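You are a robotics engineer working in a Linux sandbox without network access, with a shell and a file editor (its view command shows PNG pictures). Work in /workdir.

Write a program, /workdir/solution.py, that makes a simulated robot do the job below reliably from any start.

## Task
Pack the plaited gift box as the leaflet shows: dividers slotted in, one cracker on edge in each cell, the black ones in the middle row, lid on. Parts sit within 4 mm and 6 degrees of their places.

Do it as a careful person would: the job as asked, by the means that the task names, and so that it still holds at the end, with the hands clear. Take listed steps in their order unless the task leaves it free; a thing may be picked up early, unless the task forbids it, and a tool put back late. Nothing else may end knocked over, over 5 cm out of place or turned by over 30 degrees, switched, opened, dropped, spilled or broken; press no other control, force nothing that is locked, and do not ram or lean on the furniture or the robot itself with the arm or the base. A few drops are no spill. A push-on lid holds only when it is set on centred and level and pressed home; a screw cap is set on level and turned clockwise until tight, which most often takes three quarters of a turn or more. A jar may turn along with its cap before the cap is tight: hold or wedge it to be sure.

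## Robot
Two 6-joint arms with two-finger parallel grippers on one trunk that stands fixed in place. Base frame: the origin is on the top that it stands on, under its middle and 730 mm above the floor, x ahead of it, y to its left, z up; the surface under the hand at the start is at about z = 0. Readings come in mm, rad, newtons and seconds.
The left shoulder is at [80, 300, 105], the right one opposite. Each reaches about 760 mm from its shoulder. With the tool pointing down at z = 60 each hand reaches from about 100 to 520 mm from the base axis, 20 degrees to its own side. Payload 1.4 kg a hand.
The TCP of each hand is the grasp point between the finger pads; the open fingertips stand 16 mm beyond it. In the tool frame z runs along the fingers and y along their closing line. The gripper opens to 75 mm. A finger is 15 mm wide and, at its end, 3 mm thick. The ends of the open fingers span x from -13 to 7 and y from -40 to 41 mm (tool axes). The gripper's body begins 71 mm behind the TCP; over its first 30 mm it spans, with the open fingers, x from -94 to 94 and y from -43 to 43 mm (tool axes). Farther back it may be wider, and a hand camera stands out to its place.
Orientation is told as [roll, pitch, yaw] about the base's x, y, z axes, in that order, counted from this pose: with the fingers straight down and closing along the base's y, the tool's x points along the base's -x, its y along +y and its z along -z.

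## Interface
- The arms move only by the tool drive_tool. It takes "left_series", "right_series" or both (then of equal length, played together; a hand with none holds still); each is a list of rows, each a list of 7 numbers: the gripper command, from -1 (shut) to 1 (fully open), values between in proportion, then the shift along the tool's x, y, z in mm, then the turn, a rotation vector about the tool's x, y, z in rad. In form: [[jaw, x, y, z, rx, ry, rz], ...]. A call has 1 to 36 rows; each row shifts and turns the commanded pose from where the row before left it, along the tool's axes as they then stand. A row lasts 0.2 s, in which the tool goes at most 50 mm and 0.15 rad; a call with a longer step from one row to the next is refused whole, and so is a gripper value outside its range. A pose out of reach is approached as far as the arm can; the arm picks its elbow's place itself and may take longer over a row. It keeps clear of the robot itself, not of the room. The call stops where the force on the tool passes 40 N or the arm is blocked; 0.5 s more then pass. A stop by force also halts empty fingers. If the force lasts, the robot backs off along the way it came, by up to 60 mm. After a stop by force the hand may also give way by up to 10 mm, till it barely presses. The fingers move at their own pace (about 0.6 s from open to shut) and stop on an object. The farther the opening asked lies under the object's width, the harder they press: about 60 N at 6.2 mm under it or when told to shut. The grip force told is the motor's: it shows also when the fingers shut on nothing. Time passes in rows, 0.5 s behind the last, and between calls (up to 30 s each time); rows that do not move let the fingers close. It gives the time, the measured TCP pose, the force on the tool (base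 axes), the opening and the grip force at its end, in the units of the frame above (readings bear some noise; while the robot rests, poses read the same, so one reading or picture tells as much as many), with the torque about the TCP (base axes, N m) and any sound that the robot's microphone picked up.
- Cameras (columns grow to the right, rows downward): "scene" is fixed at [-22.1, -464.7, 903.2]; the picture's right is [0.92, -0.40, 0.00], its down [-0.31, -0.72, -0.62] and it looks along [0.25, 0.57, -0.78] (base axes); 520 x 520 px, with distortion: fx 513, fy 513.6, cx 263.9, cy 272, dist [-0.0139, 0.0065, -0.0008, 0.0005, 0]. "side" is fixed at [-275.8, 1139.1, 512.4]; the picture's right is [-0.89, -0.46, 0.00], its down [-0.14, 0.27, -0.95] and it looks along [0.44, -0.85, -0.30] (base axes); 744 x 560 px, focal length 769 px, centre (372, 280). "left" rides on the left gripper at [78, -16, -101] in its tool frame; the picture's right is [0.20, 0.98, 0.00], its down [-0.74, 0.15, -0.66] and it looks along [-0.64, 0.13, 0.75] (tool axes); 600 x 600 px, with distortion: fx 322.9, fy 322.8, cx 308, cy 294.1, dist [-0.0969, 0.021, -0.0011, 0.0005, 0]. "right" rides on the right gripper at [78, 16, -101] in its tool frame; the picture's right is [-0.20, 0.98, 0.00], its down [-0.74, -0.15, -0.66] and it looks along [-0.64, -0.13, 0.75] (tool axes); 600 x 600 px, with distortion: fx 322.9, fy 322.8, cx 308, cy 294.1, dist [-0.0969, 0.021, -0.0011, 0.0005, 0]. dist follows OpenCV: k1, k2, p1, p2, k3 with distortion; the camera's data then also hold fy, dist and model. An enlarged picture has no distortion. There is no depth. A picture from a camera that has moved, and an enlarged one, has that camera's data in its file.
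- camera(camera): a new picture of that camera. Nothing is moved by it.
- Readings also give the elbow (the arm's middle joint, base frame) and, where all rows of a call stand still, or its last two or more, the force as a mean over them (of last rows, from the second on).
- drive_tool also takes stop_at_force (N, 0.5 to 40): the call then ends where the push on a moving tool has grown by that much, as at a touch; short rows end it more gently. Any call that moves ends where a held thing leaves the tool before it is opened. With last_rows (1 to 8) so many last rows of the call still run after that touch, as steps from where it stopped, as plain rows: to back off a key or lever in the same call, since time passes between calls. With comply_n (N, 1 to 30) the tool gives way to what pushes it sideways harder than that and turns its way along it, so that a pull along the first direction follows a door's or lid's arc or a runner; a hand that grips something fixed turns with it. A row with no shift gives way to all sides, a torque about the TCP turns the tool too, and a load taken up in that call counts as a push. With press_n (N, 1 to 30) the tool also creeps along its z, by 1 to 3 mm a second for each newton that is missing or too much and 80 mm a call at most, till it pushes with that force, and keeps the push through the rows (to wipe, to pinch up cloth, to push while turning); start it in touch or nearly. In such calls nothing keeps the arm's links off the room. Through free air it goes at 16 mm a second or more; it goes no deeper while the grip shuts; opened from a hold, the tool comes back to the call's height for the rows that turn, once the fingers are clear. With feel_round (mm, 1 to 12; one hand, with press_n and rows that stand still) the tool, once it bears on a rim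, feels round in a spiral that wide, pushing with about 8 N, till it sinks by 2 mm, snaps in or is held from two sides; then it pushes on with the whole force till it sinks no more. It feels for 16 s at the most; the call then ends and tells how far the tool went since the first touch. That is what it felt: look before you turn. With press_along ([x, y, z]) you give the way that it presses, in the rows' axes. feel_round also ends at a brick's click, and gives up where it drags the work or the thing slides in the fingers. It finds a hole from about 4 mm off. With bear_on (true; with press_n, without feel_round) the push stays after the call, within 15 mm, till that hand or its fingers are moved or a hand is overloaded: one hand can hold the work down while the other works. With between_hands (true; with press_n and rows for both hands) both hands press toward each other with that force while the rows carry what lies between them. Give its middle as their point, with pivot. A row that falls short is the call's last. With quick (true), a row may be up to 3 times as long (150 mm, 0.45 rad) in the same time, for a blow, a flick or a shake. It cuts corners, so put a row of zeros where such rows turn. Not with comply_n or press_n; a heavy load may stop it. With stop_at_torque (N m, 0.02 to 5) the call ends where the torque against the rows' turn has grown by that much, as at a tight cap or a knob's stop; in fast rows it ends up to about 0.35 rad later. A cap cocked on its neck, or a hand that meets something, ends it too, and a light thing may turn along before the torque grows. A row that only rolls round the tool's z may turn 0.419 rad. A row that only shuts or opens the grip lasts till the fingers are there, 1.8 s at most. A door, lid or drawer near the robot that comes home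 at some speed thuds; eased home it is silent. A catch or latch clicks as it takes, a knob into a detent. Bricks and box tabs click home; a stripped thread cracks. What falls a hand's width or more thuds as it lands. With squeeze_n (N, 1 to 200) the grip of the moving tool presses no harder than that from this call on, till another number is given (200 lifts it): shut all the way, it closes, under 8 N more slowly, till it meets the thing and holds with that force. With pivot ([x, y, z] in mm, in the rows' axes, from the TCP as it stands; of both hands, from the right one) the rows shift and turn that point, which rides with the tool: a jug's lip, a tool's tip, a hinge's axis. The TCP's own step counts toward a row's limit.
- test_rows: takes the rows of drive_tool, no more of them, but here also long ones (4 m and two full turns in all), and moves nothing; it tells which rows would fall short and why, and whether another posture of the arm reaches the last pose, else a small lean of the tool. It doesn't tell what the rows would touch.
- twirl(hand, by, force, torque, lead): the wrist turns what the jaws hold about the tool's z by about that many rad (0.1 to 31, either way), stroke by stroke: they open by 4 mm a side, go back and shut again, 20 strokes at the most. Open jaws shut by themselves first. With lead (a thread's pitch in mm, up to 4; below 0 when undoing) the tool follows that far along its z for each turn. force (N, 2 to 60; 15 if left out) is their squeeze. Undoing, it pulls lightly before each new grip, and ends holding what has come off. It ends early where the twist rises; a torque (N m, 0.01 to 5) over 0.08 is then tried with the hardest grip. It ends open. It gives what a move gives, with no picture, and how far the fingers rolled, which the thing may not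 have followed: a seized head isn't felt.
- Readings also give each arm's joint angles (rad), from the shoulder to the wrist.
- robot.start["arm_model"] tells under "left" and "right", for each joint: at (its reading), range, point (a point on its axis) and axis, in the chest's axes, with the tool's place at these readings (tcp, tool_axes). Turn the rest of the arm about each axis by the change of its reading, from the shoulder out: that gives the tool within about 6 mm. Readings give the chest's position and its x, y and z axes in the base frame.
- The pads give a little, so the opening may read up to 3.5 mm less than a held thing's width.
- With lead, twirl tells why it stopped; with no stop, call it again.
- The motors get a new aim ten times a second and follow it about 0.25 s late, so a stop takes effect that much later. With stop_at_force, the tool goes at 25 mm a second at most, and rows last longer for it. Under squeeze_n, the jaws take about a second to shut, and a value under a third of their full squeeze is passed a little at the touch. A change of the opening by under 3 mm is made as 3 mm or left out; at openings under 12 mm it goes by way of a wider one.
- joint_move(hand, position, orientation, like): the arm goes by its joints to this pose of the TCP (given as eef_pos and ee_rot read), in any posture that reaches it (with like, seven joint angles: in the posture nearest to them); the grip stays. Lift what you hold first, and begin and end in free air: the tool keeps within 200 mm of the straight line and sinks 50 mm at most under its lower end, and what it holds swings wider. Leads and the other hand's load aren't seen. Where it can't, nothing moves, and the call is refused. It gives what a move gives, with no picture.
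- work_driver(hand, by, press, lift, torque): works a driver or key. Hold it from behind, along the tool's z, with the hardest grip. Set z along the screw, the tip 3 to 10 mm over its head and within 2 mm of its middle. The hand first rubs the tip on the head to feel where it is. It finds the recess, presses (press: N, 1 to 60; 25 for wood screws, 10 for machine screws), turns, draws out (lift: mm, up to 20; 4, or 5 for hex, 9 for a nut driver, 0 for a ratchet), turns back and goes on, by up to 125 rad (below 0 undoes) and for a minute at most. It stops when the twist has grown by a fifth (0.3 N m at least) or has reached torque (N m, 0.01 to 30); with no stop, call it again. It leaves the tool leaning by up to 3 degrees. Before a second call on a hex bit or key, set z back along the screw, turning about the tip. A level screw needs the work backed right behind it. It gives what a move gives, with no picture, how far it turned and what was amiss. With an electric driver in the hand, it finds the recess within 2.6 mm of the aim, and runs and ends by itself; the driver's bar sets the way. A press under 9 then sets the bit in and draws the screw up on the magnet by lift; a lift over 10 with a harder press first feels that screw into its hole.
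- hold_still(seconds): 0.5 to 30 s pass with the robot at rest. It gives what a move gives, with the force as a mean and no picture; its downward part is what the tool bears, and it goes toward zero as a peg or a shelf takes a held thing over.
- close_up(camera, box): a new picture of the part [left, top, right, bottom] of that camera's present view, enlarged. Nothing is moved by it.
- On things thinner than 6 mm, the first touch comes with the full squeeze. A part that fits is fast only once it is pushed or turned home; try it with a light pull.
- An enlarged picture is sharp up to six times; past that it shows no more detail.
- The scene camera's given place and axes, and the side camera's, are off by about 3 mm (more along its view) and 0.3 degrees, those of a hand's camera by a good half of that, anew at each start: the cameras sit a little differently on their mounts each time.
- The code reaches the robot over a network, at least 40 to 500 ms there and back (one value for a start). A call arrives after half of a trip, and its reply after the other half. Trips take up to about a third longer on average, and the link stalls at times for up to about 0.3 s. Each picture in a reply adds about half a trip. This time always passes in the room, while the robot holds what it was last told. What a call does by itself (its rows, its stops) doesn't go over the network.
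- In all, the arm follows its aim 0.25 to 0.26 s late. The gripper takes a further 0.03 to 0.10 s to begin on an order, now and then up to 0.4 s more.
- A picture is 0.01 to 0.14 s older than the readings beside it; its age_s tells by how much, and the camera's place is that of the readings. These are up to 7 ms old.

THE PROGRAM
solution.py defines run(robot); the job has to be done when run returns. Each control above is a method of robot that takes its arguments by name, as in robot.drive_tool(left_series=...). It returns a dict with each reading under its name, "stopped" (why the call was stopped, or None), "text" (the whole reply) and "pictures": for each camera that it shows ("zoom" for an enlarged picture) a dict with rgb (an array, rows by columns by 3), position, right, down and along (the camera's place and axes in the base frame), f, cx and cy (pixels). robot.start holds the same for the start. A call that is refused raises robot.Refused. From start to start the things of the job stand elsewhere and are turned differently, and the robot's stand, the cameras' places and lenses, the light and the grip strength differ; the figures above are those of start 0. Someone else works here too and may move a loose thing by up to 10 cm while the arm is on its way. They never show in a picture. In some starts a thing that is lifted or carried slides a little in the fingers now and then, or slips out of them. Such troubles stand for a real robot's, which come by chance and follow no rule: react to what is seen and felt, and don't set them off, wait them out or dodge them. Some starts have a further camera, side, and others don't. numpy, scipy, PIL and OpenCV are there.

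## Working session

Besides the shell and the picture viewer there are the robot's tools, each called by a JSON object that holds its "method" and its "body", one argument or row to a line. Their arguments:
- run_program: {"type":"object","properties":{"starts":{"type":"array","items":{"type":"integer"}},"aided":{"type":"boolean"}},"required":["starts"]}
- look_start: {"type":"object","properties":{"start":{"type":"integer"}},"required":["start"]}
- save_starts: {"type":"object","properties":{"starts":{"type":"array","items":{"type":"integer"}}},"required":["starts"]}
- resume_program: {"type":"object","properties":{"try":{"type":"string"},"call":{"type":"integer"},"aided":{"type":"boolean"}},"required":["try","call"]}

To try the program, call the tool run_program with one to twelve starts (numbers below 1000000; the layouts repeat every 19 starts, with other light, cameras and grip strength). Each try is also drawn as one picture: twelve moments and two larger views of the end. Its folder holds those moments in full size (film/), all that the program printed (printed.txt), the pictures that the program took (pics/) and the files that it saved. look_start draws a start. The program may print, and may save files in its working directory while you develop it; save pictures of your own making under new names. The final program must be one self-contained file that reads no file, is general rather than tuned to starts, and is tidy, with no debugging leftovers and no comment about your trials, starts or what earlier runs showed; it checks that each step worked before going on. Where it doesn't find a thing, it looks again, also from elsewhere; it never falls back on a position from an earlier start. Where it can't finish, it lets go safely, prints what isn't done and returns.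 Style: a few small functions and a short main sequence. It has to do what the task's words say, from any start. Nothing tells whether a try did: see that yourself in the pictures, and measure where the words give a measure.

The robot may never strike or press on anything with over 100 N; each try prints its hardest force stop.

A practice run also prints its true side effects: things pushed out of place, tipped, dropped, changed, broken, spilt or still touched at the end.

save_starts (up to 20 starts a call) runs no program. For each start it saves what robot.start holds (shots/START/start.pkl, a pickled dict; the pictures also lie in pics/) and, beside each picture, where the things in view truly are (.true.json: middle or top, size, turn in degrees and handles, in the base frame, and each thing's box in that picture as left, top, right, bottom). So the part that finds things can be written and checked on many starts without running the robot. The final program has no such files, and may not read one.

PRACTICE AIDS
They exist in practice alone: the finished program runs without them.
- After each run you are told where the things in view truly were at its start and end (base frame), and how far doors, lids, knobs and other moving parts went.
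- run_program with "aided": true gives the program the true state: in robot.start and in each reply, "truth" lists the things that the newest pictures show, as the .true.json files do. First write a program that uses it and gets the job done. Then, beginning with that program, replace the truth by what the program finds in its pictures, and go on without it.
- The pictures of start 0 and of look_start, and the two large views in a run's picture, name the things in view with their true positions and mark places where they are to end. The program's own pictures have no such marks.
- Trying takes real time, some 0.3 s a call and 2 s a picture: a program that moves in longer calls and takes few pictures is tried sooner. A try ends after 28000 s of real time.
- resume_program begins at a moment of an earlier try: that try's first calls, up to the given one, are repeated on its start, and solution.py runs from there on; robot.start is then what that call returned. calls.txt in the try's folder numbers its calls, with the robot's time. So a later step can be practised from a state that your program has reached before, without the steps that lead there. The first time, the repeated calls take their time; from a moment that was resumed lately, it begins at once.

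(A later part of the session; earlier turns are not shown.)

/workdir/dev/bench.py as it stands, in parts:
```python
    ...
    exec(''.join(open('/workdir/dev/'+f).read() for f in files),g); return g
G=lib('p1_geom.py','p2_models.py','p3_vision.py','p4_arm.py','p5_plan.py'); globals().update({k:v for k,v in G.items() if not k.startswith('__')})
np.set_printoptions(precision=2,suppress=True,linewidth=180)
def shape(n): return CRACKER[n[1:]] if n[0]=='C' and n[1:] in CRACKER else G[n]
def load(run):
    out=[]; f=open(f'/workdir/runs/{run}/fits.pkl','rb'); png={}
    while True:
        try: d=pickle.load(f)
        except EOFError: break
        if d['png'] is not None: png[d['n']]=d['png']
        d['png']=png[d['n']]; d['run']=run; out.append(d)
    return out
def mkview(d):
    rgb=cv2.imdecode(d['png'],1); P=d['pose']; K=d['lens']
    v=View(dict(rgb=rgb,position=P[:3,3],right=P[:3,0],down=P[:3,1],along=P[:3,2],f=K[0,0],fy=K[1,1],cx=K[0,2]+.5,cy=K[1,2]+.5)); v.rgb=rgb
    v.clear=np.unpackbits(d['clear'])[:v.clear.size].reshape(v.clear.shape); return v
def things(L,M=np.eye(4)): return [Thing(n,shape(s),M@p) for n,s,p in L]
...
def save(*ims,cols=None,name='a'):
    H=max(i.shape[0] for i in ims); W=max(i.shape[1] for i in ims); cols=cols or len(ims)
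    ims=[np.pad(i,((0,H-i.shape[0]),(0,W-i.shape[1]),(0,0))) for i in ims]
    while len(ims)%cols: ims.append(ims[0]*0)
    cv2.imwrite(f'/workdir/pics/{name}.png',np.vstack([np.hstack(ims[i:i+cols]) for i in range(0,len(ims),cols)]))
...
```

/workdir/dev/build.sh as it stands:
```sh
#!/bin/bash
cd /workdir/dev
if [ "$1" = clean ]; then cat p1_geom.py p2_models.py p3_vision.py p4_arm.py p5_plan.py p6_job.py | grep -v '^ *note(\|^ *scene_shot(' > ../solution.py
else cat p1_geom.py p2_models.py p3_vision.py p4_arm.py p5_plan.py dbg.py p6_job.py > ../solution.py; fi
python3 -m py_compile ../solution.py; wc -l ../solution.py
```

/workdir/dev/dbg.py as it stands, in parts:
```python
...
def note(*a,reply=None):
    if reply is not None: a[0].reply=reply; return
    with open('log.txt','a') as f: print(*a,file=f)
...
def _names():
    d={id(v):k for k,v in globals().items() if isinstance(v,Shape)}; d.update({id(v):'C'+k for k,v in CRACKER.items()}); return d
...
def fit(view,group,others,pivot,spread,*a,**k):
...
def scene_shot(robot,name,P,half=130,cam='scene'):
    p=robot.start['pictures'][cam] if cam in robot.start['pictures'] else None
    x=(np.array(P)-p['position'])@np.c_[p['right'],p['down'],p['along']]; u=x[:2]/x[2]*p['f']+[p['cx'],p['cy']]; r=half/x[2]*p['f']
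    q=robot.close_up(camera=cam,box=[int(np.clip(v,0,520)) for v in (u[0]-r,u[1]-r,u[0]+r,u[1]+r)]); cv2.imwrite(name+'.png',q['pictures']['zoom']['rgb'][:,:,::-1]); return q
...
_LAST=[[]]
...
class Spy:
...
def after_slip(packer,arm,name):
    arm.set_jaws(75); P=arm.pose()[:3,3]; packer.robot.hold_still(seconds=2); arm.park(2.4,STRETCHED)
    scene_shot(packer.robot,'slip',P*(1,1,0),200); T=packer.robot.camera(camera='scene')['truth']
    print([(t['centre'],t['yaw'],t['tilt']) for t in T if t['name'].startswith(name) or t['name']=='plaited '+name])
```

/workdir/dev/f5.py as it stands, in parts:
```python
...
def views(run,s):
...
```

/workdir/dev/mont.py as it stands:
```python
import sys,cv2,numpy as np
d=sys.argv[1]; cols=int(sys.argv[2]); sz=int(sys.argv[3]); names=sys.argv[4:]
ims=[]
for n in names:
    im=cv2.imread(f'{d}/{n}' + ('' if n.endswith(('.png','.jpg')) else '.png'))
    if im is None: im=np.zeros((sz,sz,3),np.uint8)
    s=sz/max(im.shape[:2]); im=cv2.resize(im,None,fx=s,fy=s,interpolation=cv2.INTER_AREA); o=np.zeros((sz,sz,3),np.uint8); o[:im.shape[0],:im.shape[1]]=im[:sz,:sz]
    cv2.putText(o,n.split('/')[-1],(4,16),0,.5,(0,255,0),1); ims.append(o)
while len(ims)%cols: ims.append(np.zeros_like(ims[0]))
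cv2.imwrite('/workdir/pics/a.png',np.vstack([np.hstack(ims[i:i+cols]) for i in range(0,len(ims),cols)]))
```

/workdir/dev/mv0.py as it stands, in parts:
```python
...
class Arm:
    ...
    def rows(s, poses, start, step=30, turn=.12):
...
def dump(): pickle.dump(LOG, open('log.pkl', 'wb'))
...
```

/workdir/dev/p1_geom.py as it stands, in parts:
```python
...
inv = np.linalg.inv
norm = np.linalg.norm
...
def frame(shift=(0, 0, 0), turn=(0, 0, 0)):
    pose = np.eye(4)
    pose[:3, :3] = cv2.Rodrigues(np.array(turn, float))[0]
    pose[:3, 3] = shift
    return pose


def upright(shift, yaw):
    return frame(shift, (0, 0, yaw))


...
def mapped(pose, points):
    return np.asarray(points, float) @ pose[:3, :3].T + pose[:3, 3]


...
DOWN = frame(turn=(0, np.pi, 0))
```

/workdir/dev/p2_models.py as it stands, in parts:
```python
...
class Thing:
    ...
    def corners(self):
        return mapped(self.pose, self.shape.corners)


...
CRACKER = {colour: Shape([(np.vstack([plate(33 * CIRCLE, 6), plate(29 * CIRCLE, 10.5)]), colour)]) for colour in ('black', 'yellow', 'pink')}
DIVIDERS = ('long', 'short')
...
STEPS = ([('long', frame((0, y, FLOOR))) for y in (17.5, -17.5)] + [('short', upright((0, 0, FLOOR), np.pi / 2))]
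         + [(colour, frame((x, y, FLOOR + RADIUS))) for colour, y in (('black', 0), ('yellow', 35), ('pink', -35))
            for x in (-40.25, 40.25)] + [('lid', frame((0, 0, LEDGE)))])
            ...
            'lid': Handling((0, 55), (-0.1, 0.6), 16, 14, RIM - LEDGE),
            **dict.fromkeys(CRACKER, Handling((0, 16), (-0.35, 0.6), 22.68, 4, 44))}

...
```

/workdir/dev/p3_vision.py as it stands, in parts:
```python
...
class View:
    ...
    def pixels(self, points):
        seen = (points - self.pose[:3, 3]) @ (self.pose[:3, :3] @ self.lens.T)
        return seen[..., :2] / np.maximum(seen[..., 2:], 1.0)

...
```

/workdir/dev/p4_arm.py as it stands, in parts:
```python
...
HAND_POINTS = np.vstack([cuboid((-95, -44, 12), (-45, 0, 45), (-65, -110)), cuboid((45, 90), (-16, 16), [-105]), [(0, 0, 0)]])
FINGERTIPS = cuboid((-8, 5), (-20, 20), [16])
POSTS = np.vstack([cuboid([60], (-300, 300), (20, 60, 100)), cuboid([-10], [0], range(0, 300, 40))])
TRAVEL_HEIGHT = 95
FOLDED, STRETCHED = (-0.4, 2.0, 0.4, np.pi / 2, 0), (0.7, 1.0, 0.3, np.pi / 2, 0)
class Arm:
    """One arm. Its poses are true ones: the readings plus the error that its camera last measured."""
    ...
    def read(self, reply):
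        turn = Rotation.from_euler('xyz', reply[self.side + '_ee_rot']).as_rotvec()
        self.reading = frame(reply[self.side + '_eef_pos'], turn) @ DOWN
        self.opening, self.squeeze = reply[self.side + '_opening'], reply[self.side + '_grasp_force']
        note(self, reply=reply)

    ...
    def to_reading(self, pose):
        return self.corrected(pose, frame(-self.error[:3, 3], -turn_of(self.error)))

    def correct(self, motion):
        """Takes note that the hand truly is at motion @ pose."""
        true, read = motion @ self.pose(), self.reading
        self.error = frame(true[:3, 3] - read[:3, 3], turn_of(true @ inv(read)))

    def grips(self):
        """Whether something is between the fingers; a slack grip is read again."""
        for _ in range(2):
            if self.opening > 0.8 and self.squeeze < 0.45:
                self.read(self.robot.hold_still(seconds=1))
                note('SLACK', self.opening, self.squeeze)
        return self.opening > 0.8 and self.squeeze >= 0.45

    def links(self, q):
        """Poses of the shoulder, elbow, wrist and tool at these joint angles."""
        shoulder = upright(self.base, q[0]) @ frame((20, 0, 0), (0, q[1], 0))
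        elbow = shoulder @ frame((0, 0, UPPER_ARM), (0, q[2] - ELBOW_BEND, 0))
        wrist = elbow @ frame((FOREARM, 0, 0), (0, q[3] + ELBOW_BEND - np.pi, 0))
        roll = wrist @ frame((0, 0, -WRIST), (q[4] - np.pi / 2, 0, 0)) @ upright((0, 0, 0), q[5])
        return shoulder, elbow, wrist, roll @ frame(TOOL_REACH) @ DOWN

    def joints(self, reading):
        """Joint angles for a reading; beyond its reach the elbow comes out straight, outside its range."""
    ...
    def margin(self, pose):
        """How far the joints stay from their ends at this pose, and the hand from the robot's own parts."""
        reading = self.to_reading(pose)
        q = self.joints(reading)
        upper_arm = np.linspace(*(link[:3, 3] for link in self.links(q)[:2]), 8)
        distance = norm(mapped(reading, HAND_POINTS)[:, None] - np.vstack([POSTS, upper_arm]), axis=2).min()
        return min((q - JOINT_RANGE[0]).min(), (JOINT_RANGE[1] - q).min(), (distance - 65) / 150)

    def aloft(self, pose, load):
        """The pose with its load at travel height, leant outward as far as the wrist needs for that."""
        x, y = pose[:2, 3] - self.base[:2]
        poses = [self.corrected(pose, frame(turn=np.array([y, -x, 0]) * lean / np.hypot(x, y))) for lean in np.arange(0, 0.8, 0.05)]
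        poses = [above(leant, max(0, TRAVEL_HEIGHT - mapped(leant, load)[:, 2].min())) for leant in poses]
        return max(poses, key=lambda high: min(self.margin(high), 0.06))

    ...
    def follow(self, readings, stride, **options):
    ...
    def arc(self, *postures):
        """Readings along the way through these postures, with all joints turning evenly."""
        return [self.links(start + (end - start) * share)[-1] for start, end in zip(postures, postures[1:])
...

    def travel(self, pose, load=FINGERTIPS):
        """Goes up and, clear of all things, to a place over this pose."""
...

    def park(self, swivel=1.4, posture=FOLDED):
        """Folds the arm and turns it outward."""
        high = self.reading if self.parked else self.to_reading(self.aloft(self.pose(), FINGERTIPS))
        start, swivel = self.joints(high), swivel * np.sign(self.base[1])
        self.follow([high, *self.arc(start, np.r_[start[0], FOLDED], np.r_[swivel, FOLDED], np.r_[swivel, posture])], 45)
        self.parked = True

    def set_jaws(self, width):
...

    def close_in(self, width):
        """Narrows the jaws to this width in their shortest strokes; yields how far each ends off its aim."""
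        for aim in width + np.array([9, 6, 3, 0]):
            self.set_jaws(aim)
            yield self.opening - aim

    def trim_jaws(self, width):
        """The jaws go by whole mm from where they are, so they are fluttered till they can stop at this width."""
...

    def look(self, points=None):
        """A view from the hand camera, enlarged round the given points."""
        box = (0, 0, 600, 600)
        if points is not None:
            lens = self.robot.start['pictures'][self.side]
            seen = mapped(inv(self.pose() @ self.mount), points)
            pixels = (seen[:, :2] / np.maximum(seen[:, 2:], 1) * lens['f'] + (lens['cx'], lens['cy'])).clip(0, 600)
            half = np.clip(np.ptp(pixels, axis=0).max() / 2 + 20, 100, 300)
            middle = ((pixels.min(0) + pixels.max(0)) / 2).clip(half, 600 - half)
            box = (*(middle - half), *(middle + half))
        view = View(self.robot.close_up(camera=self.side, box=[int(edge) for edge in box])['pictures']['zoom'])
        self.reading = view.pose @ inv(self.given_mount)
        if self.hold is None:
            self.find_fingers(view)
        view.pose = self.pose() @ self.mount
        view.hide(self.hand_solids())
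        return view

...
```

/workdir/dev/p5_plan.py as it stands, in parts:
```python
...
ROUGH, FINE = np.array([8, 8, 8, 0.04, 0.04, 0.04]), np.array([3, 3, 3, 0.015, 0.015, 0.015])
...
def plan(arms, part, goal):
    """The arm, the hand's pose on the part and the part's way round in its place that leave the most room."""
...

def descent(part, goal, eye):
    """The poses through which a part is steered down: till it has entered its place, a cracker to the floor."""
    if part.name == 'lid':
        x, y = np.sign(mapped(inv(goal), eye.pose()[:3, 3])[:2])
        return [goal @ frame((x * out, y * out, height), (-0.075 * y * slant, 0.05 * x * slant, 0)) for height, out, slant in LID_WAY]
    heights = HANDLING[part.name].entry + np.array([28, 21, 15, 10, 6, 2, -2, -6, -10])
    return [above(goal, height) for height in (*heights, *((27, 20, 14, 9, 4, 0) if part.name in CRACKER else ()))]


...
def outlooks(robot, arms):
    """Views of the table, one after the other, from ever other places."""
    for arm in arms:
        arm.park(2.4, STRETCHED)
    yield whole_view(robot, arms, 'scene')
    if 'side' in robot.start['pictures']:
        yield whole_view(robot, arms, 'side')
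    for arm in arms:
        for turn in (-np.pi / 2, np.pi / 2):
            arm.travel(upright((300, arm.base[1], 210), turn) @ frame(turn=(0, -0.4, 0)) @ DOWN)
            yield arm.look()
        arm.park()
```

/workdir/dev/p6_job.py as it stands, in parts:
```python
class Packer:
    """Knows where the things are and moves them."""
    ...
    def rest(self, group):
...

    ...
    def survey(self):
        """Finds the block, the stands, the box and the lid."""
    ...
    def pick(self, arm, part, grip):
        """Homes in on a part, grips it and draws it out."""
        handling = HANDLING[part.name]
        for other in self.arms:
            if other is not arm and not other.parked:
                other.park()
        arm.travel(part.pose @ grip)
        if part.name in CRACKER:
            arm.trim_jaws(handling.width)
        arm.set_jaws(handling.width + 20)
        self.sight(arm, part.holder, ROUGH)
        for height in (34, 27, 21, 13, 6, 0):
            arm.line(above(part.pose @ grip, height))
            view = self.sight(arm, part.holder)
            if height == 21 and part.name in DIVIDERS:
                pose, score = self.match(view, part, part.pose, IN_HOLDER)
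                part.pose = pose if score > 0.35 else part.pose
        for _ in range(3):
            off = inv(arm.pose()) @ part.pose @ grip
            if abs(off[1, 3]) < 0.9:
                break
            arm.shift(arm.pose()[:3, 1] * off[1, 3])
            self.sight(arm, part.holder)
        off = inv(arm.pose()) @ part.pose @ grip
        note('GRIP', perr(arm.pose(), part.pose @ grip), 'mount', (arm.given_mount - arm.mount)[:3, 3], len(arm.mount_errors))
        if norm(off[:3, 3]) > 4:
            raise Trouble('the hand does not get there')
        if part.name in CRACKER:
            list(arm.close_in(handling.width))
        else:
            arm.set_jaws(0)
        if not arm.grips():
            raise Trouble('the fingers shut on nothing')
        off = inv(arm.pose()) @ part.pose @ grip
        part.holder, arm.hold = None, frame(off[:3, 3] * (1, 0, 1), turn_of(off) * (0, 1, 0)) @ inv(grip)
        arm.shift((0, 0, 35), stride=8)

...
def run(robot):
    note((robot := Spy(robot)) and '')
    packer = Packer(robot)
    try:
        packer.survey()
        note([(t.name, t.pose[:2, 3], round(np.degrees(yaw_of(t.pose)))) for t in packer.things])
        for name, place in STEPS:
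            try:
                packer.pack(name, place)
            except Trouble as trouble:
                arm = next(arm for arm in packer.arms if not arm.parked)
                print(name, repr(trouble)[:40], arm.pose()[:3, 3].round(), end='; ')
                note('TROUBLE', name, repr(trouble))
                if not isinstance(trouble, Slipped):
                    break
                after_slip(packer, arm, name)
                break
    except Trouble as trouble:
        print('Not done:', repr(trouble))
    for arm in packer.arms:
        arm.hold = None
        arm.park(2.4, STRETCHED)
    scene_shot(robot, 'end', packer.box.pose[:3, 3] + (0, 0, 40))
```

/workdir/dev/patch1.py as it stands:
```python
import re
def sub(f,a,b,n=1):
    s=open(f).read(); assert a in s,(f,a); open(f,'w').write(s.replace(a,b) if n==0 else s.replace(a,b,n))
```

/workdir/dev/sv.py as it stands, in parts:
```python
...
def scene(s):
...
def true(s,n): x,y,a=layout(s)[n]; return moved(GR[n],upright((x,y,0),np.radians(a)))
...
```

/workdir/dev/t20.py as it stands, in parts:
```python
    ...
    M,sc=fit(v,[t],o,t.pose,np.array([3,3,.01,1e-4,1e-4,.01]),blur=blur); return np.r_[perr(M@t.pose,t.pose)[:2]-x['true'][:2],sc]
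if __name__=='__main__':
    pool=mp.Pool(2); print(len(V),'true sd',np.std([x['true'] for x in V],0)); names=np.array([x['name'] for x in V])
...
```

```bash
cd /workdir/dev; cat > /tmp/p.py <<'EOF'
from patch1 import sub
s=open('p4_arm.py').read()
a=s.index('    def close_in(self'); b=s.index('    def look(self')
s=s[:a]+'''    def pinch(self, width):
        """Shuts lightly on a brittle thing, in the fingers' shortest strokes: asked for a little less, they go just 3 mm."""
        self.set_jaws(width + 8.1)
        for _ in range(3):
            self.set_jaws(self.opening - 2.4)

'''+s[b:]
a=s.index('    def grips(self'); b=s.index('    def links(self')
s=s[:a]+'''    def grips(self):
        """Whether something is between the fingers; a slack grip is read a second time."""
        if self.opening > 0.8 and self.squeeze < 0.8:
            self.read(self.robot.hold_still(seconds=1.5))
            note('SLACK', self.opening, self.squeeze)
        return self.opening > 0.8 and self.squeeze > 0.8

'''+s[b:]
open('p4_arm.py','w').write(s)
sub('p6_job.py','''        arm.travel(part.pose @ grip)
        if part.name in CRACKER:
            arm.trim_jaws(handling.width)
        arm.set_jaws(handling.width + 20)
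''','''        arm.set_jaws(handling.width + 20)
        arm.travel(part.pose @ grip)
''')
sub('p6_job.py',"list(arm.close_in(handling.width))","arm.pinch(handling.width)")
sub('p2_models.py',"22.68, 4, 44)","23, 4, 44)")
EOF
PYTHONPATH=. python3 /tmp/p.py && ./build.sh
cd ..; grep -n "TROUBLE\|^==\|^GRIP" runs/030_start109/log.txt | tail -5; tac runs/030_start109/log.txt | sed '/^GRIP/q' | tac | grep -v "^   fi" | cut -c1-170 | head -12
```

```text
948 ../solution.py
268:== short left [ 0.2  0.  -1. ] [432.2 163.8   5. ]
299:GRIP [-0.2  0.4 -1.2 -0.3  0.2  0.1] mount [-2.4 -0.8  0.6] 48
391:== black right [-0.4  0.  -0.9] [165.  235.2  38.5]
422:GRIP [ 0.3 -0.4 -0.3 -0.1 -0.3 -0. ] mount [0.5 1.8 0.4] 14
432:TROUBLE black Lost(<<run_path>.Thing object at 0x7fc186ae9cc0>)
GRIP [ 0.3 -0.4 -0.3 -0.1 -0.3 -0. ] mount [0.5 1.8 0.4] 14
  r t280 n1 sum [0. 0. 0.] at [165.2 225.2  68.1] F [-0.6, -0.5, 0.3] op 29.0 0.1  
  r t281 n1 sum [0. 0. 0.] at [165.3 225.9  72.2] F [-0.2, -0.7, 0.2] op 26.0 0.1  
  r t282 n1 sum [0. 0. 0.] at [165.1 225.6  72.9] F [-0.4, -0.9, -0.7] op 23.1 0.1  
  r t283 n1 sum [0. 0. 0.] at [165.4 225.5  73.1] F [0.0, 0.0, -0.7] op 27.9 0.1  
  r t284 n1 sum [0. 0. 0.] at [165.3 225.6  73.3] F [-0.3, 0.2, -0.2] op 25.1 0.0  
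  r t286 n1 sum [0. 0. 0.] at [165.3 225.6  73.2] F [0.3, -0.1, -0.8] op 22.7 4.6  
  r t287 n5 sum [-18.3  -0.2 -29.8] at [165.6 225.6 110.8] F [-1.1, -4.5, -1.1] op 22.7 4.4  
  r t289 n10 sum [ 128.7 -114.8 -145. ] at [164.5 225.  135.1] F [-0.7, -3.6, -2.1] op 22.7 4.4  
TROUBLE black Lost(<<run_path>.Thing object at 0x7fc186ae9cc0>)
  l t290 n27 sum [-47.8 364.3 265.4] at [124.4 665.8 261. ] F [0.6, -1.1, 0.7] op 13.0 0.2  
  r t294 n74 sum [   14.6 -1370.1    -2.6] at [276.8 247.  130.9] F [0.3, 3.9, 5.6] op 23.1 5.9  
```

```bash
cd /workdir; ls runs/02[0-6]*/slip.png runs/030*/slip.png 2>/dev/null | tr '\n' ' '; python3 dev/mont.py runs 3 420 025_start7/slip.png 025_start0/slip.png 030_start106/slip.png 043_start111/v001.jpg 043_start111/v070.jpg 043_start111/v102.jpg; python3 - <<'EOF'
import json,glob
f=sorted(glob.glob('/workdir/shots/*/pics/*scene.true.json'))[:1]
print(f); d=json.load(open(f[0])); d=d if isinstance(d,list) else d.get('things',d)
for t in d:
    if any(w in t['name'] for w in('black','long','lid')): print(t)
EOF
```

```text
runs/030_start102/slip.png runs/030_start105/slip.png runs/030_start106/slip.png runs/030_start107/slip.png ['/workdir/shots/0/pics/000_scene.true.json']
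{'name': 'plaited lid', 'centre': [433.0, -148.0, 36.0], 'size': [174.0, 118.0, 71.0], 'yaw': -78.0, 'tilt': 0, 'foot_top_z': [0.0, 71.0], 'box': [362, 312, 440, 405]}
{'name': 'long cream divider', 'centre': [449.0, 294.0, 27.0], 'size': [156.0, 3.0, 44.0], 'yaw': -95.0, 'tilt': 0, 'foot_top_z': [5.0, 49.0], 'box': [310, 198, 332, 240]}
{'name': 'long cream divider', 'centre': [487.0, 290.0, 27.0], 'size': [156.0, 3.0, 44.0], 'yaw': -95.0, 'tilt': 0, 'foot_top_z': [5.0, 49.0], 'box': [320, 190, 348, 236]}
{'name': 'black fried cracker', 'centre': [149.0, 237.0, 38.0], 'size': [67.0, 67.0, 23.0], 'yaw': -73.0, 'tilt': 90, 'foot_top_z': [5.0, 72.0], 'box': [196, 248, 220, 278]}
{'name': 'black fried cracker', 'centre': [183.0, -131.0, 38.0], 'size': [67.0, 67.0, 23.0], 'yaw': -60.0, 'tilt': 90, 'foot_top_z': [5.0, 72.0], 'box': [279, 387, 314, 419]}
{'name': 'clear lid', 'centre': [445.0, 490.0, 13.0], 'size': [144.0, 144.0, 26.0], 'yaw': -90.0, 'tilt': 0, 'foot_top_z': [0.0, 26.0], 'box': [255, 150, 306, 187]}[ WARN:0@0.022] global loadsave.cpp:275 findDecoder imread_('runs/025_start7/slip.png'): can't open/read file: check file path/integrity
[ WARN:0@0.023] global loadsave.cpp:275 findDecoder imread_('runs/025_start0/slip.png'): can't open/read file: check file path/integrity
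```

View /workdir/pics/a.png

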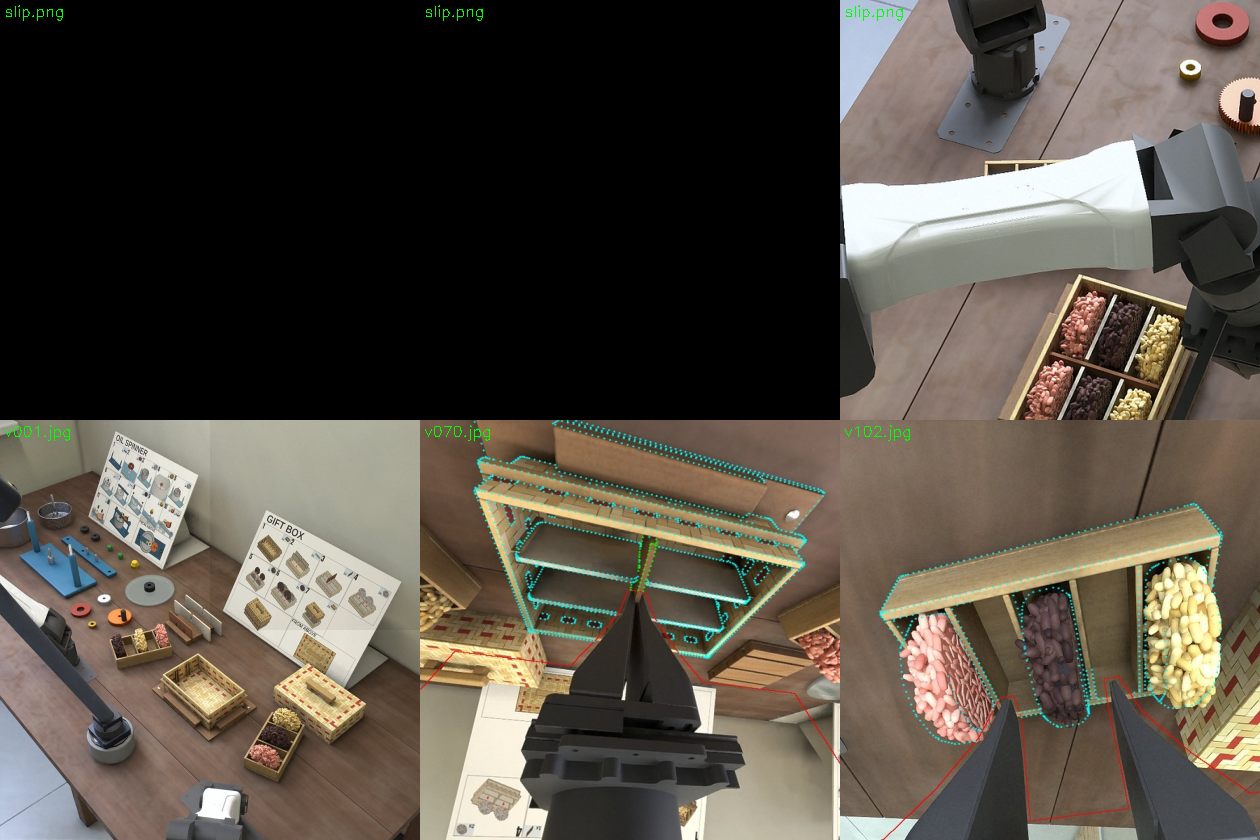

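```bash
cd /workdir/dev; cat > /tmp/p.py <<'EOF'
from patch1 import sub
sub('p4_arm.py','''    def park(self, swivel=1.4, posture=FOLDED):
        """Folds the arm and turns it outward."""
        high = self.reading if self.parked else self.to_reading(self.aloft(self.pose(), FINGERTIPS))
        start, swivel = self.joints(high), swivel * np.sign(self.base[1])
        self.follow([high, *self.arc(start, np.r_[start[0], FOLDED], np.r_[swivel, FOLDED], np.r_[swivel, posture])], 45)
        self.parked = True
''','''    def park(self):
        """Folds the arm, turns it outward and stretches it there, out of the way and out of view."""
        if not self.parked:
            high = self.to_reading(self.aloft(self.pose(), FINGERTIPS))
            start, swivel = self.joints(high), 2.4 * np.sign(self.base[1])
            self.follow([high, *self.arc(start, np.r_[start[0], FOLDED], np.r_[swivel, FOLDED], np.r_[swivel, STRETCHED])], 45)
            self.parked = True
''')
sub('p5_plan.py','arm.park(2.4, STRETCHED)','arm.park()')
sub('p6_job.py','arm.park(2.4, STRETCHED)','arm.park()')
sub('dbg.py','arm.park(2.4,STRETCHED)','arm.park()')
sub('p6_job.py','if other is not arm and not other.parked:','if other is not arm:')
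sub('p5_plan.py','def descent(','''def viewpoints(arm, spot, distance):
    """Three poses from which the hand's camera sees a spot, from sides as unlike as the arm can reach."""
    poses = [upright(spot, yaw) @ frame(turn=(roll, pitch, 0)) @ DOWN @ frame((0, 0, -distance))
             for yaw in np.arange(12) * np.pi / 6 for roll in (-0.45, 0, 0.45) for pitch in (-0.6, -0.3, 0, 0.3)]
    rooms = np.array([min(arm.margin(pose), 0.08, (EASELS - mapped(pose, HAND_POINTS)[:, 0].max()) / 150) for pose in poses])
    poses = [pose for pose, room in zip(poses, rooms) if room >= np.sort(rooms)[-6]]
    eyes = np.array([(pose @ arm.mount)[:3, 3] for pose in poses])
    chosen = [eyes[:, 2].argmax()]
    for _ in range(2):
        chosen.append(norm(eyes[:, None] - eyes[chosen], axis=2).min(1).argmax())
    return [poses[index] for index in chosen]


def descent(''')
sub('p4_arm.py','TRAVEL_HEIGHT = 95','TRAVEL_HEIGHT, EASELS = 95, 550')
EOF
PYTHONPATH=. python3 /tmp/p.py
cat >> dbg.py <<'EOF'

# forced drops (practice only)
_DROP=[None]
_drive3=Arm.drive
def _d3(self,rows,**o):
    if self.hold is not None and _DROP[0] is not None and np.any(rows):
        k=_DROP[0]
        if k<min(len(rows),34):
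            _DROP[0]=None
            R=[[self.jaw if i<k else min(1,(self.opening+8)/37.5-1),*map(float,r)] for i,r in enumerate(rows[:k+2])]
            self.read(self.robot.drive_tool(**{self.side+'_series':R})); self.hold=None; note('FORCED DROP',self.pose()[:3,3]); raise Slipped
        _DROP[0]=max(0,k-len(rows))
    return _drive3(self,rows,**o)
Arm.drive=_d3
def pack_view(v): return dict(pose=v.pose,lens=v.lens,clear=np.packbits(v.clear),png=cv2.imencode('.png',v.rgb)[1],n=v.n)
def pack_things(L): nm=_names(); return [(t.name,nm[id(t.shape)],t.pose) for t in L]
def true_of(name):
    word={'lid':'plaited lid','long':'long c','short':'short b'}.get(name,name+' fried')
    return [t for t in _LAST[0] if t['name'].startswith(word)]
EOF
cat > x_collect.py <<'EOF'
def run(robot):
    robot=Spy(robot); P=Packer(robot); P.survey(); rng=np.random.default_rng(int(robot.start['left_eef_pos'][0]*10)); keep=rng.random()<0.5
    _s=P.sight; last=[]
    def sight(arm,holder,spread=FINE):
        v=_s(arm,holder,spread); last.append(v); return v
    P.sight=sight
    for name,place in STEPS:
        goal=P.box.pose@place
        part=min((t for t in P.things if t.name==name and t not in P.packed),key=lambda t:norm(t.pose[:2,3]-goal[:2,3])); P.packed.append(part)
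        old=part.pose
        try:
            arm,grip,way=plan(P.arms,part,goal); note('==',name,arm.side); _DROP[0]=None if keep and name in DIVIDERS else int(rng.integers(4,17))
            P.pick(arm,part,grip); pv=last[-3]; P.place(arm,part,way); continue
        except Slipped: pass
        except Trouble as t: print(name,repr(t)[:30],end=' '); arm.hold=None; arm.set_jaws(50); P.things.remove(part); continue
        _DROP[0]=None; pv=[v for v in last if v.n][-1] if part.pose is old and 'pv' not in dir() else pv
        hand=arm.pose(); arm.set_jaws(75); others=P.rest([part]); views=[]; T={}
        spot=(hand[:3,3]*0.7+old[:3,3]*0.3)*(1,1,0)+(0,0,20)
        for pose in viewpoints(arm,spot,200):
            arm.travel(pose); v=arm.look(); M,sc=fit(v,others,[],frame(v.pose[:3,3]),ROUGH,tries=3)
            if sc>0.15: arm.correct(inv(M)); v.pose=inv(M)@v.pose
            views.append(dict(pack_view(v),sc=sc)); T.update({tuple(t['centre']):t for t in true_of(name)})
        _pk.dump(dict(name=name,old=old,hand=hand,spot=spot,side=arm.side,views=views,pick=pack_view(pv),others=pack_things(others),part=pack_things([part])[0],truth=list(T.values()),all=robot.camera(camera='scene')['truth'],box=P.box.pose),open('drops.pkl','ab'))
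        P.things.remove(part); del pv
EOF
cat > build.sh <<'EOF'
#!/bin/bash
cd /workdir/dev
if [ "$1" = clean ]; then cat p1_geom.py p2_models.py p3_vision.py p4_arm.py p5_plan.py p6_job.py | grep -v '^ *note(\|^ *scene_shot(' > ../solution.py
else cat p1_geom.py p2_models.py p3_vision.py p4_arm.py p5_plan.py dbg.py p6_job.py "$@" > ../solution.py; fi
python3 -m py_compile ../solution.py && wc -l ../solution.py
EOF
./build.sh x_collect.py
```

```text
1005 ../solution.py
```

```bash
cd /workdir/dev; cat > /tmp/p.py <<'EOF'
from patch1 import sub
sub('x_collect.py',"last.append(v); return v","last.extend([v] if arm.hold is None and holder is not P.box else []); return v")
sub('x_collect.py'," pv=last[-3];","")
sub('x_collect.py',"pv=[v for v in last if v.n][-1] if part.pose is old and 'pv' not in dir() else pv","pv=last[-4]")
sub('x_collect.py',"; del pv","")
EOF
PYTHONPATH=. python3 /tmp/p.py; ./build.sh x_collect.py
```

```text
1005 ../solution.py
```

{"method": "run_program", "body": {
  "starts": [115,117,120,123],
  "aided": true
}}

```text
start 115: the program ran to its end; ended at 657 s after 371 calls; force stops 0; side effects: none; picture: runs/050_start115/film.png
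truly, at the start (base frame, mm): plaited lid middle [448.0, -90.0, 36.0], turned -80.0 degrees; long cream divider middle [439.0, 143.0, 27.0], turned -94.0 degrees; long cream divider middle [477.0, 141.0, 27.0], turned -94.0 degrees; short brown divider middle [401.0, 145.0, 27.0], turned -94.0 degrees; black fried cracker middle [176.0, 124.0, 38.0], turned -53.0 degrees; yellow fried cracker middle [221.0, 158.0, 38.0], turned -53.0 degrees; pink fried cracker middle [266.0, 191.0, 38.0], turned -53.0 degrees; pink fried cracker middle [190.0, -185.0, 38.0], turned -116.0 degrees; black fried cracker middle [240.0, -210.0, 38.0], turned -116.0 degrees; yellow fried cracker middle [290.0, -235.0, 38.0], turned -116.0 degrees; orange crank wheel middle [308.0, 345.0, 23.0], turned -90.0 degrees; clear lid middle [445.0, 390.0, 13.0], turned -90.0 degrees; slotted block middle [439.0, 143.0, 9.0], turned -94.0 degrees; white gear middle [320.0, 440.0, 6.0], turned -90.0 degrees; cooling stand middle [240.0, -210.0, 17.0], turned -116.0 degrees; brass bush middle [235.0, 370.0, 5.0], turned -90.0 degrees
truly, at the end (base frame, mm): plaited lid middle [479.0, -78.0, 36.0], turned -95.0 degrees; long cream divider middle [439.0, 143.0, 27.0], turned -94.0 degrees; long cream divider middle [271.0, -30.0, 32.0], turned -90.0 degrees; short brown divider middle [289.0, -29.0, 32.0], turned 4.0 degrees; black fried cracker middle [154.0, 42.0, 12.0], turned -130.0 degrees; yellow fried cracker middle [220.0, 159.0, 39.0], turned -54.0 degrees; pink fried cracker middle [265.0, 193.0, 39.0], turned -53.0 degrees; pink fried cracker middle [146.0, -170.0, 34.0], turned -116.0 degrees; black fried cracker middle [238.0, -211.0, 39.0], turned -116.0 degrees; yellow fried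 cracker middle [302.0, -70.0, 34.0], turned -79.0 degrees; cooling stand middle [240.0, -210.0, 17.0], turned -116.0 degrees; plaited gift box middle [289.0, -30.0, 32.0], turned -90.0 degrees; slotted block middle [439.0, 143.0, 9.0], turned -94.0 degrees; cooling stand middle [221.0, 158.0, 17.0], turned -53.0 degrees; leaflet middle [642.0, -32.0, 133.0], turned -90.0 degrees; orange crank wheel middle [308.0, 345.0, 23.0], turned -90.0 degrees
long Trouble('the hand does not get

start 117: the program ran to its end; ended at 697 s after 383 calls; force stops 0; side effects: none; picture: runs/050_start117/film.png
truly, at the start (base frame, mm): plaited lid middle [450.0, -299.0, 36.0], turned 100.0 degrees; long cream divider middle [464.0, 75.0, 27.0], turned -98.0 degrees; long cream divider middle [501.0, 70.0, 27.0], turned -98.0 degrees; short brown divider middle [426.0, 80.0, 27.0], turned -98.0 degrees; black fried cracker middle [134.0, 79.0, 38.0], turned -60.0 degrees; yellow fried cracker middle [183.0, 106.0, 38.0], turned -60.0 degrees; pink fried cracker middle [231.0, 134.0, 38.0], turned -60.0 degrees; pink fried cracker middle [198.0, -308.0, 38.0], turned -110.0 degrees; black fried cracker middle [251.0, -327.0, 38.0], turned -110.0 degrees; yellow fried cracker middle [304.0, -346.0, 38.0], turned -110.0 degrees; clear lid middle [445.0, 340.0, 13.0], turned -90.0 degrees; orange crank wheel middle [308.0, 295.0, 23.0], turned -90.0 degrees; white gear middle [320.0, 390.0, 6.0], turned -90.0 degrees; cooling stand middle [251.0, -327.0, 17.0], turned -110.0 degrees; brass bush middle [235.0, 320.0, 5.0], turned -90.0 degrees; red rubber pad middle [245.0, 395.0, 5.0], turned -90.0 degrees
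truly, at the end (base frame, mm): plaited lid middle [448.0, -297.0, 36.0], turned 99.0 degrees; long cream divider middle [308.0, -81.0, 32.0], turned -90.0 degrees; long cream divider middle [273.0, -81.0, 32.0], turned -90.0 degrees; short brown divider middle [290.0, -81.0, 32.0], turned 0.0 degrees; black fried cracker middle [207.0, -67.0, 32.0], turned 98.0 degrees; yellow fried cracker middle [299.0, 233.0, 34.0], turned -98.0 degrees; pink fried cracker middle [231.0, 134.0, 39.0], turned -60.0 degrees; pink fried cracker middle [171.0, -282.0, 29.0], turned -118.0 degrees; black fried cracker middle [249.0, -326.0, 39.0], turned -110.0 degrees; yellow fried cracker middle [287.0, -341.0, 49.0], turned -65.0 degrees; cooling stand middle [183.0, 106.0, 17.0], turned -60.0 degrees; plaited gift box middle [291.0, -81.0, 32.0], turned -90.0 degrees; cooling stand middle [251.0, -327.0, 17.0], turned -110.0 degrees; brass bush middle [235.0, 320.0, 5.0], turned -90.0 degrees; orange crank wheel middle [308.0, 296.0, 23.0], turned -90.0 degrees; leaflet middle [639.0, -80.0, 133.0], turned -90.0 degrees

start 120: the program ran to its end; ended at 656 s after 378 calls; force stops 0; side effects: none; picture: runs/050_start120/film.png
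truly, at the start (base frame, mm): plaited lid middle [431.0, -603.0, 36.0], turned -64.0 degrees; long cream divider middle [453.0, -160.0, 27.0], turned -121.0 degrees; long cream divider middle [486.0, -179.0, 27.0], turned -121.0 degrees; short brown divider middle [421.0, -140.0, 27.0], turned -121.0 degrees; black fried cracker middle [166.0, -141.0, 38.0], turned -97.0 degrees; yellow fried cracker middle [222.0, -148.0, 38.0], turned -97.0 degrees; pink fried cracker middle [277.0, -155.0, 38.0], turned -97.0 degrees; pink fried cracker middle [165.0, -576.0, 38.0], turned -121.0 degrees; black fried cracker middle [213.0, -605.0, 38.0], turned -121.0 degrees; yellow fried cracker middle [261.0, -633.0, 38.0], turned -121.0 degrees; blue gear bridge middle [405.0, 311.0, 19.0], turned -90.0 degrees; spinner base middle [295.0, 311.0, 77.0], turned -90.0 degrees; green axle cap middle [480.0, 240.0, 9.0], turned -90.0 degrees; plaited gift box middle [290.0, -380.0, 32.0], turned -90.0 degrees; small yellow gear middle [485.0, 170.0, 12.0], turned -90.0 degrees; slotted block middle [453.0, -160.0, 9.0], turned -121.0 degrees
truly, at the end (base frame, mm): plaited lid middle [437.0, -561.0, 36.0], turned -64.0 degrees; long cream divider middle [309.0, -380.0, 32.0], turned 90.0 degrees; long cream divider middle [274.0, -380.0, 32.0], turned 90.0 degrees; short brown divider middle [292.0, -380.0, 32.0], turned -180.0 degrees; black fried cracker middle [134.0, -148.0, 31.0], turned -89.0 degrees; yellow fried cracker middle [221.0, -186.0, 68.0], turned -116.0 degrees; pink fried cracker middle [268.0, -220.0, 34.0], turned -149.0 degrees; pink fried cracker middle [166.0, -576.0, 39.0], turned -121.0 degrees; black fried cracker middle [271.0, -511.0, 34.0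], turned 84.0 degrees; yellow fried cracker middle [242.0, -583.0, 46.0], turned -134.0 degrees; cooling stand middle [222.0, -148.0, 17.0], turned -97.0 degrees; plaited gift box middle [291.0, -380.0, 32.0], turned -90.0 degrees; leaflet middle [639.0, -380.0, 133.0], turned -90.0 degrees; brass bush middle [235.0, 20.0, 5.0], turned -90.0 degrees; orange crank wheel middle [308.0, -5.0, 23.0], turned -90.0 degrees; slotted block middle [452.0, -159.0, 9.0], turned -120.0 degrees

start 123: the program ran to its end; ended at 523 s after 395 calls; force stops 0; side effects: none; picture: runs/050_start123/film.png
truly, at the start (base frame, mm): plaited lid middle [442.0, -306.0, 36.0], turned -97.0 degrees; long cream divider middle [453.0, 121.0, 27.0], turned -88.0 degrees; long cream divider middle [491.0, 122.0, 27.0], turned -88.0 degrees; short brown divider middle [415.0, 119.0, 27.0], turned -88.0 degrees; black fried cracker middle [134.0, 72.0, 38.0], turned -81.0 degrees; yellow fried cracker middle [190.0, 80.0, 38.0], turned -81.0 degrees; pink fried cracker middle [245.0, 89.0, 38.0], turned -81.0 degrees; pink fried cracker middle [220.0, -317.0, 38.0], turned -66.0 degrees; black fried cracker middle [271.0, -294.0, 38.0], turned -66.0 degrees; yellow fried cracker middle [322.0, -271.0, 38.0], turned -66.0 degrees; clear lid middle [445.0, 340.0, 13.0], turned -90.0 degrees; orange crank wheel middle [308.0, 295.0, 23.0], turned -90.0 degrees; white gear middle [320.0, 390.0, 6.0], turned -90.0 degrees; cooling stand middle [271.0, -294.0, 17.0], turned -66.0 degrees; brass bush middle [235.0, 320.0, 5.0], turned -90.0 degrees; slotted block middle [453.0, 121.0, 9.0], turned -88.0 degrees
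truly, at the end (base frame, mm): plaited lid middle [416.0, -374.0, 36.0], turned -97.0 degrees; long cream divider middle [309.0, -81.0, 32.0], turned -90.0 degrees; long cream divider middle [274.0, -81.0, 32.0], turned -90.0 degrees; short brown divider middle [290.0, -82.0, 32.0], turned 0.0 degrees; black fried cracker middle [61.0, 61.0, 12.0], turned -80.0 degrees; yellow fried cracker middle [265.0, 265.0, 34.0], turned -83.0 degrees; pink fried cracker middle [245.0, 89.0, 39.0], turned -81.0 degrees; pink fried cracker middle [187.0, -323.0, 30.0], turned -64.0 degrees; black fried cracker middle [252.0, -203.0, 24.0], turned 43.0 degrees; yellow fried cracker middle [278.0, -273.0, 46.0], turned -25.0 degrees; cooling stand middle [271.0, -294.0, 17.0], turned -66.0 degrees; plaited gift box middle [291.0, -80.0, 32.0], turned -90.0 degrees; leaflet middle [639.0, -80.0, 133.0], turned -90.0 degrees; slotted block middle [452.0, 121.0, 9.0], turned -88.0 degrees
pink Trouble('the hand does not get lid Lost(<<run_path>.Thing object
```

```bash
cd /workdir/dev; cat > drops.py <<'EOF'
from bench import *
import glob
def drops(pat='05*'):
    out=[]
    for fn in sorted(glob.glob(f'/workdir/runs/{pat}/drops.pkl')):
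        f=open(fn,'rb')
        while True:
            try: d=pickle.load(f)
            except EOFError: break
            d['run']=fn.split('/')[-2]; d['O']=things(d['others']); d['P']=things([d['part']])[0]
            B=[t for t in d['all'] if t['name']=='plaited gift box']; off=(np.array(B[0]['centre'])-d['box'][:3,3])*(1,1,0) if B else np.zeros(3)
            word={'lid':'plaited lid','long':'long c','short':'short b'}.get(d['name'],d['name']+' fried')
            T={tuple(t['centre']):t for t in d['truth']+[t for t in d['all'] if t['name'].startswith(word)]}.values()
            known=[o.corners().mean(0) for o in d['O'] if o.name==d['name']]; prev=[e for e in out if e['run']==d['run'] and e['name']==d['name'] and e['T']]
            T=[t for t in T if all(norm(t['centre']-off-k)>12 for k in known) and all(norm(np.subtract(t['centre'],e['T']['centre']))>5 for e in prev)]
            d['T']=min(T,key=lambda t:norm(t['centre']-d['spot'])) if T else None; d['C']=d['T']['centre']-off if T else None; d['prev']=prev
            out.append(d)
    return out
if __name__=='__main__':
    D=drops(); ims=[]
    for i,d in enumerate(D):
        print(i,d['run'][-3:],d['name'],d['C'].round() if d['T'] else None,d['T'] and d['T']['tilt'],'dist',d['T'] and round(norm((d['C']-d['spot'])[:2])),[round(v['sc'],2) for v in d['views']])
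        v=mkview(d['views'][0]); im=v.rgb[:,:,::-1].copy()
        if d['T']: cv2.circle(im,tuple(int(x) for x in v.pixels(d['C'])),5,(0,255,0),-1)
        im=cv2.resize(im[:int(im.shape[0]*.62)],(320,198),interpolation=cv2.INTER_AREA); cv2.putText(im,str(i),(4,16),0,.5,(0,255,0),1); ims.append(im)
    save(*ims,cols=5)
EOF
python3 drops.py
```

```text
0 115 black [156.  44.  12.] 180 dist 71 [np.float64(0.35), np.float64(0.36), np.float64(0.33)]
1 115 black [ 240. -209.   39.] 90 dist 7 [np.float64(0.37), np.float64(0.36), np.float64(0.36)]
2 115 yellow [222. 161.  38.] 90 dist 12 [np.float64(0.36), np.float64(0.3), np.float64(0.32)]
3 115 yellow [326. -70.  44.] 90 dist 53 [np.float64(0.36), np.float64(0.36), np.float64(0.35)]
4 115 pink [267. 195.  39.] 90 dist 20 [np.float64(0.31), np.float64(0.29), np.float64(0.29)]
5 115 pink [ 148. -168.   34.] 99 dist 59 [np.float64(0.39), np.float64(0.37), np.float64(0.32)]
6 115 lid [482. -76.  36.] 156 dist 103 [np.float64(0.35), np.float64(0.41), np.float64(0.39)]
7 117 black [202. -65.  32.] 54 dist 99 [np.float64(0.36), np.float64(0.21), np.float64(0.23)]
8 117 black [ 248. -325.   38.] 90 dist 10 [np.float64(0.38), np.float64(0.37), np.float64(0.35)]
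9 117 yellow [294. 235.  34.] 93 dist 234 [np.float64(0.38), np.float64(0.43), np.float64(0.45)]
10 117 yellow [ 282. -339.   49.] 153 dist 32 [np.float64(0.37), np.float64(0.37), np.float64(0.36)]
11 117 pink [226. 136.  39.] 90 dist 2 [np.float64(0.37), np.float64(0.34), np.float64(0.29)]
12 117 pink [ 166. -280.   29.] 128 dist 45 [np.float64(0.39), np.float64(0.36), np.float64(0.35)]
13 117 lid [ 443. -295.   36.] 0 dist 2 [np.float64(0.34), np.float64(0.46), np.float64(0.44)]
14 120 black [ 137. -147.   31.] 121 dist 42 [np.float64(0.4), np.float64(0.51), np.float64(0.46)]
15 120 black [ 274. -510.   34.] 100 dist 64 [np.float64(0.39), np.float64(0.44), np.float64(0.41)]
16 120 yellow [ 224. -185.   68.] 103 dist 22 [np.float64(0.34), np.float64(0.41), np.float64(0.42)]
17 120 yellow [ 245. -582.   46.] 180 dist 56 [np.float64(0.43), np.float64(0.4), np.float64(0.44)]
18 120 pink [ 271. -219.   34.] 91 dist 11 [np.float64(0.38), np.float64(0.43), np.float64(0.45)]
19 120 pink [ 169. -575.   39.] 90 dist 4 [np.float64(0.39), np.float64(0.36), np.float64(0.38)]
20 120 lid [ 440. -560.   36.] 0 dist 24 [np.float64(0.44), np.float64(0.53), np.float64(0.39)]
21 123 black [59. 56. 12.] 0 dist 101 [np.float64(0.41), np.float64(0.37), np.float64(0.35)]
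22 123 black [ 250. -208.   24.] 26 dist 52 [np.float64(0.35), np.float64(0.38), np.float64(0.38)]
23 123 yellow [263. 260.  34.] 90 dist 273 [np.float64(0.38), np.float64(0.42), np.float64(0.41)]
24 123 yellow [ 276. -278.   46.] 180 dist 46 [np.float64(0.37), np.float64(0.37), np.float64(0.34)]
25 123 pink [ 185. -328.   30.] 126 dist 42 [np.float64(0.36), np.float64(0.38), np.float64(0.33)]
```

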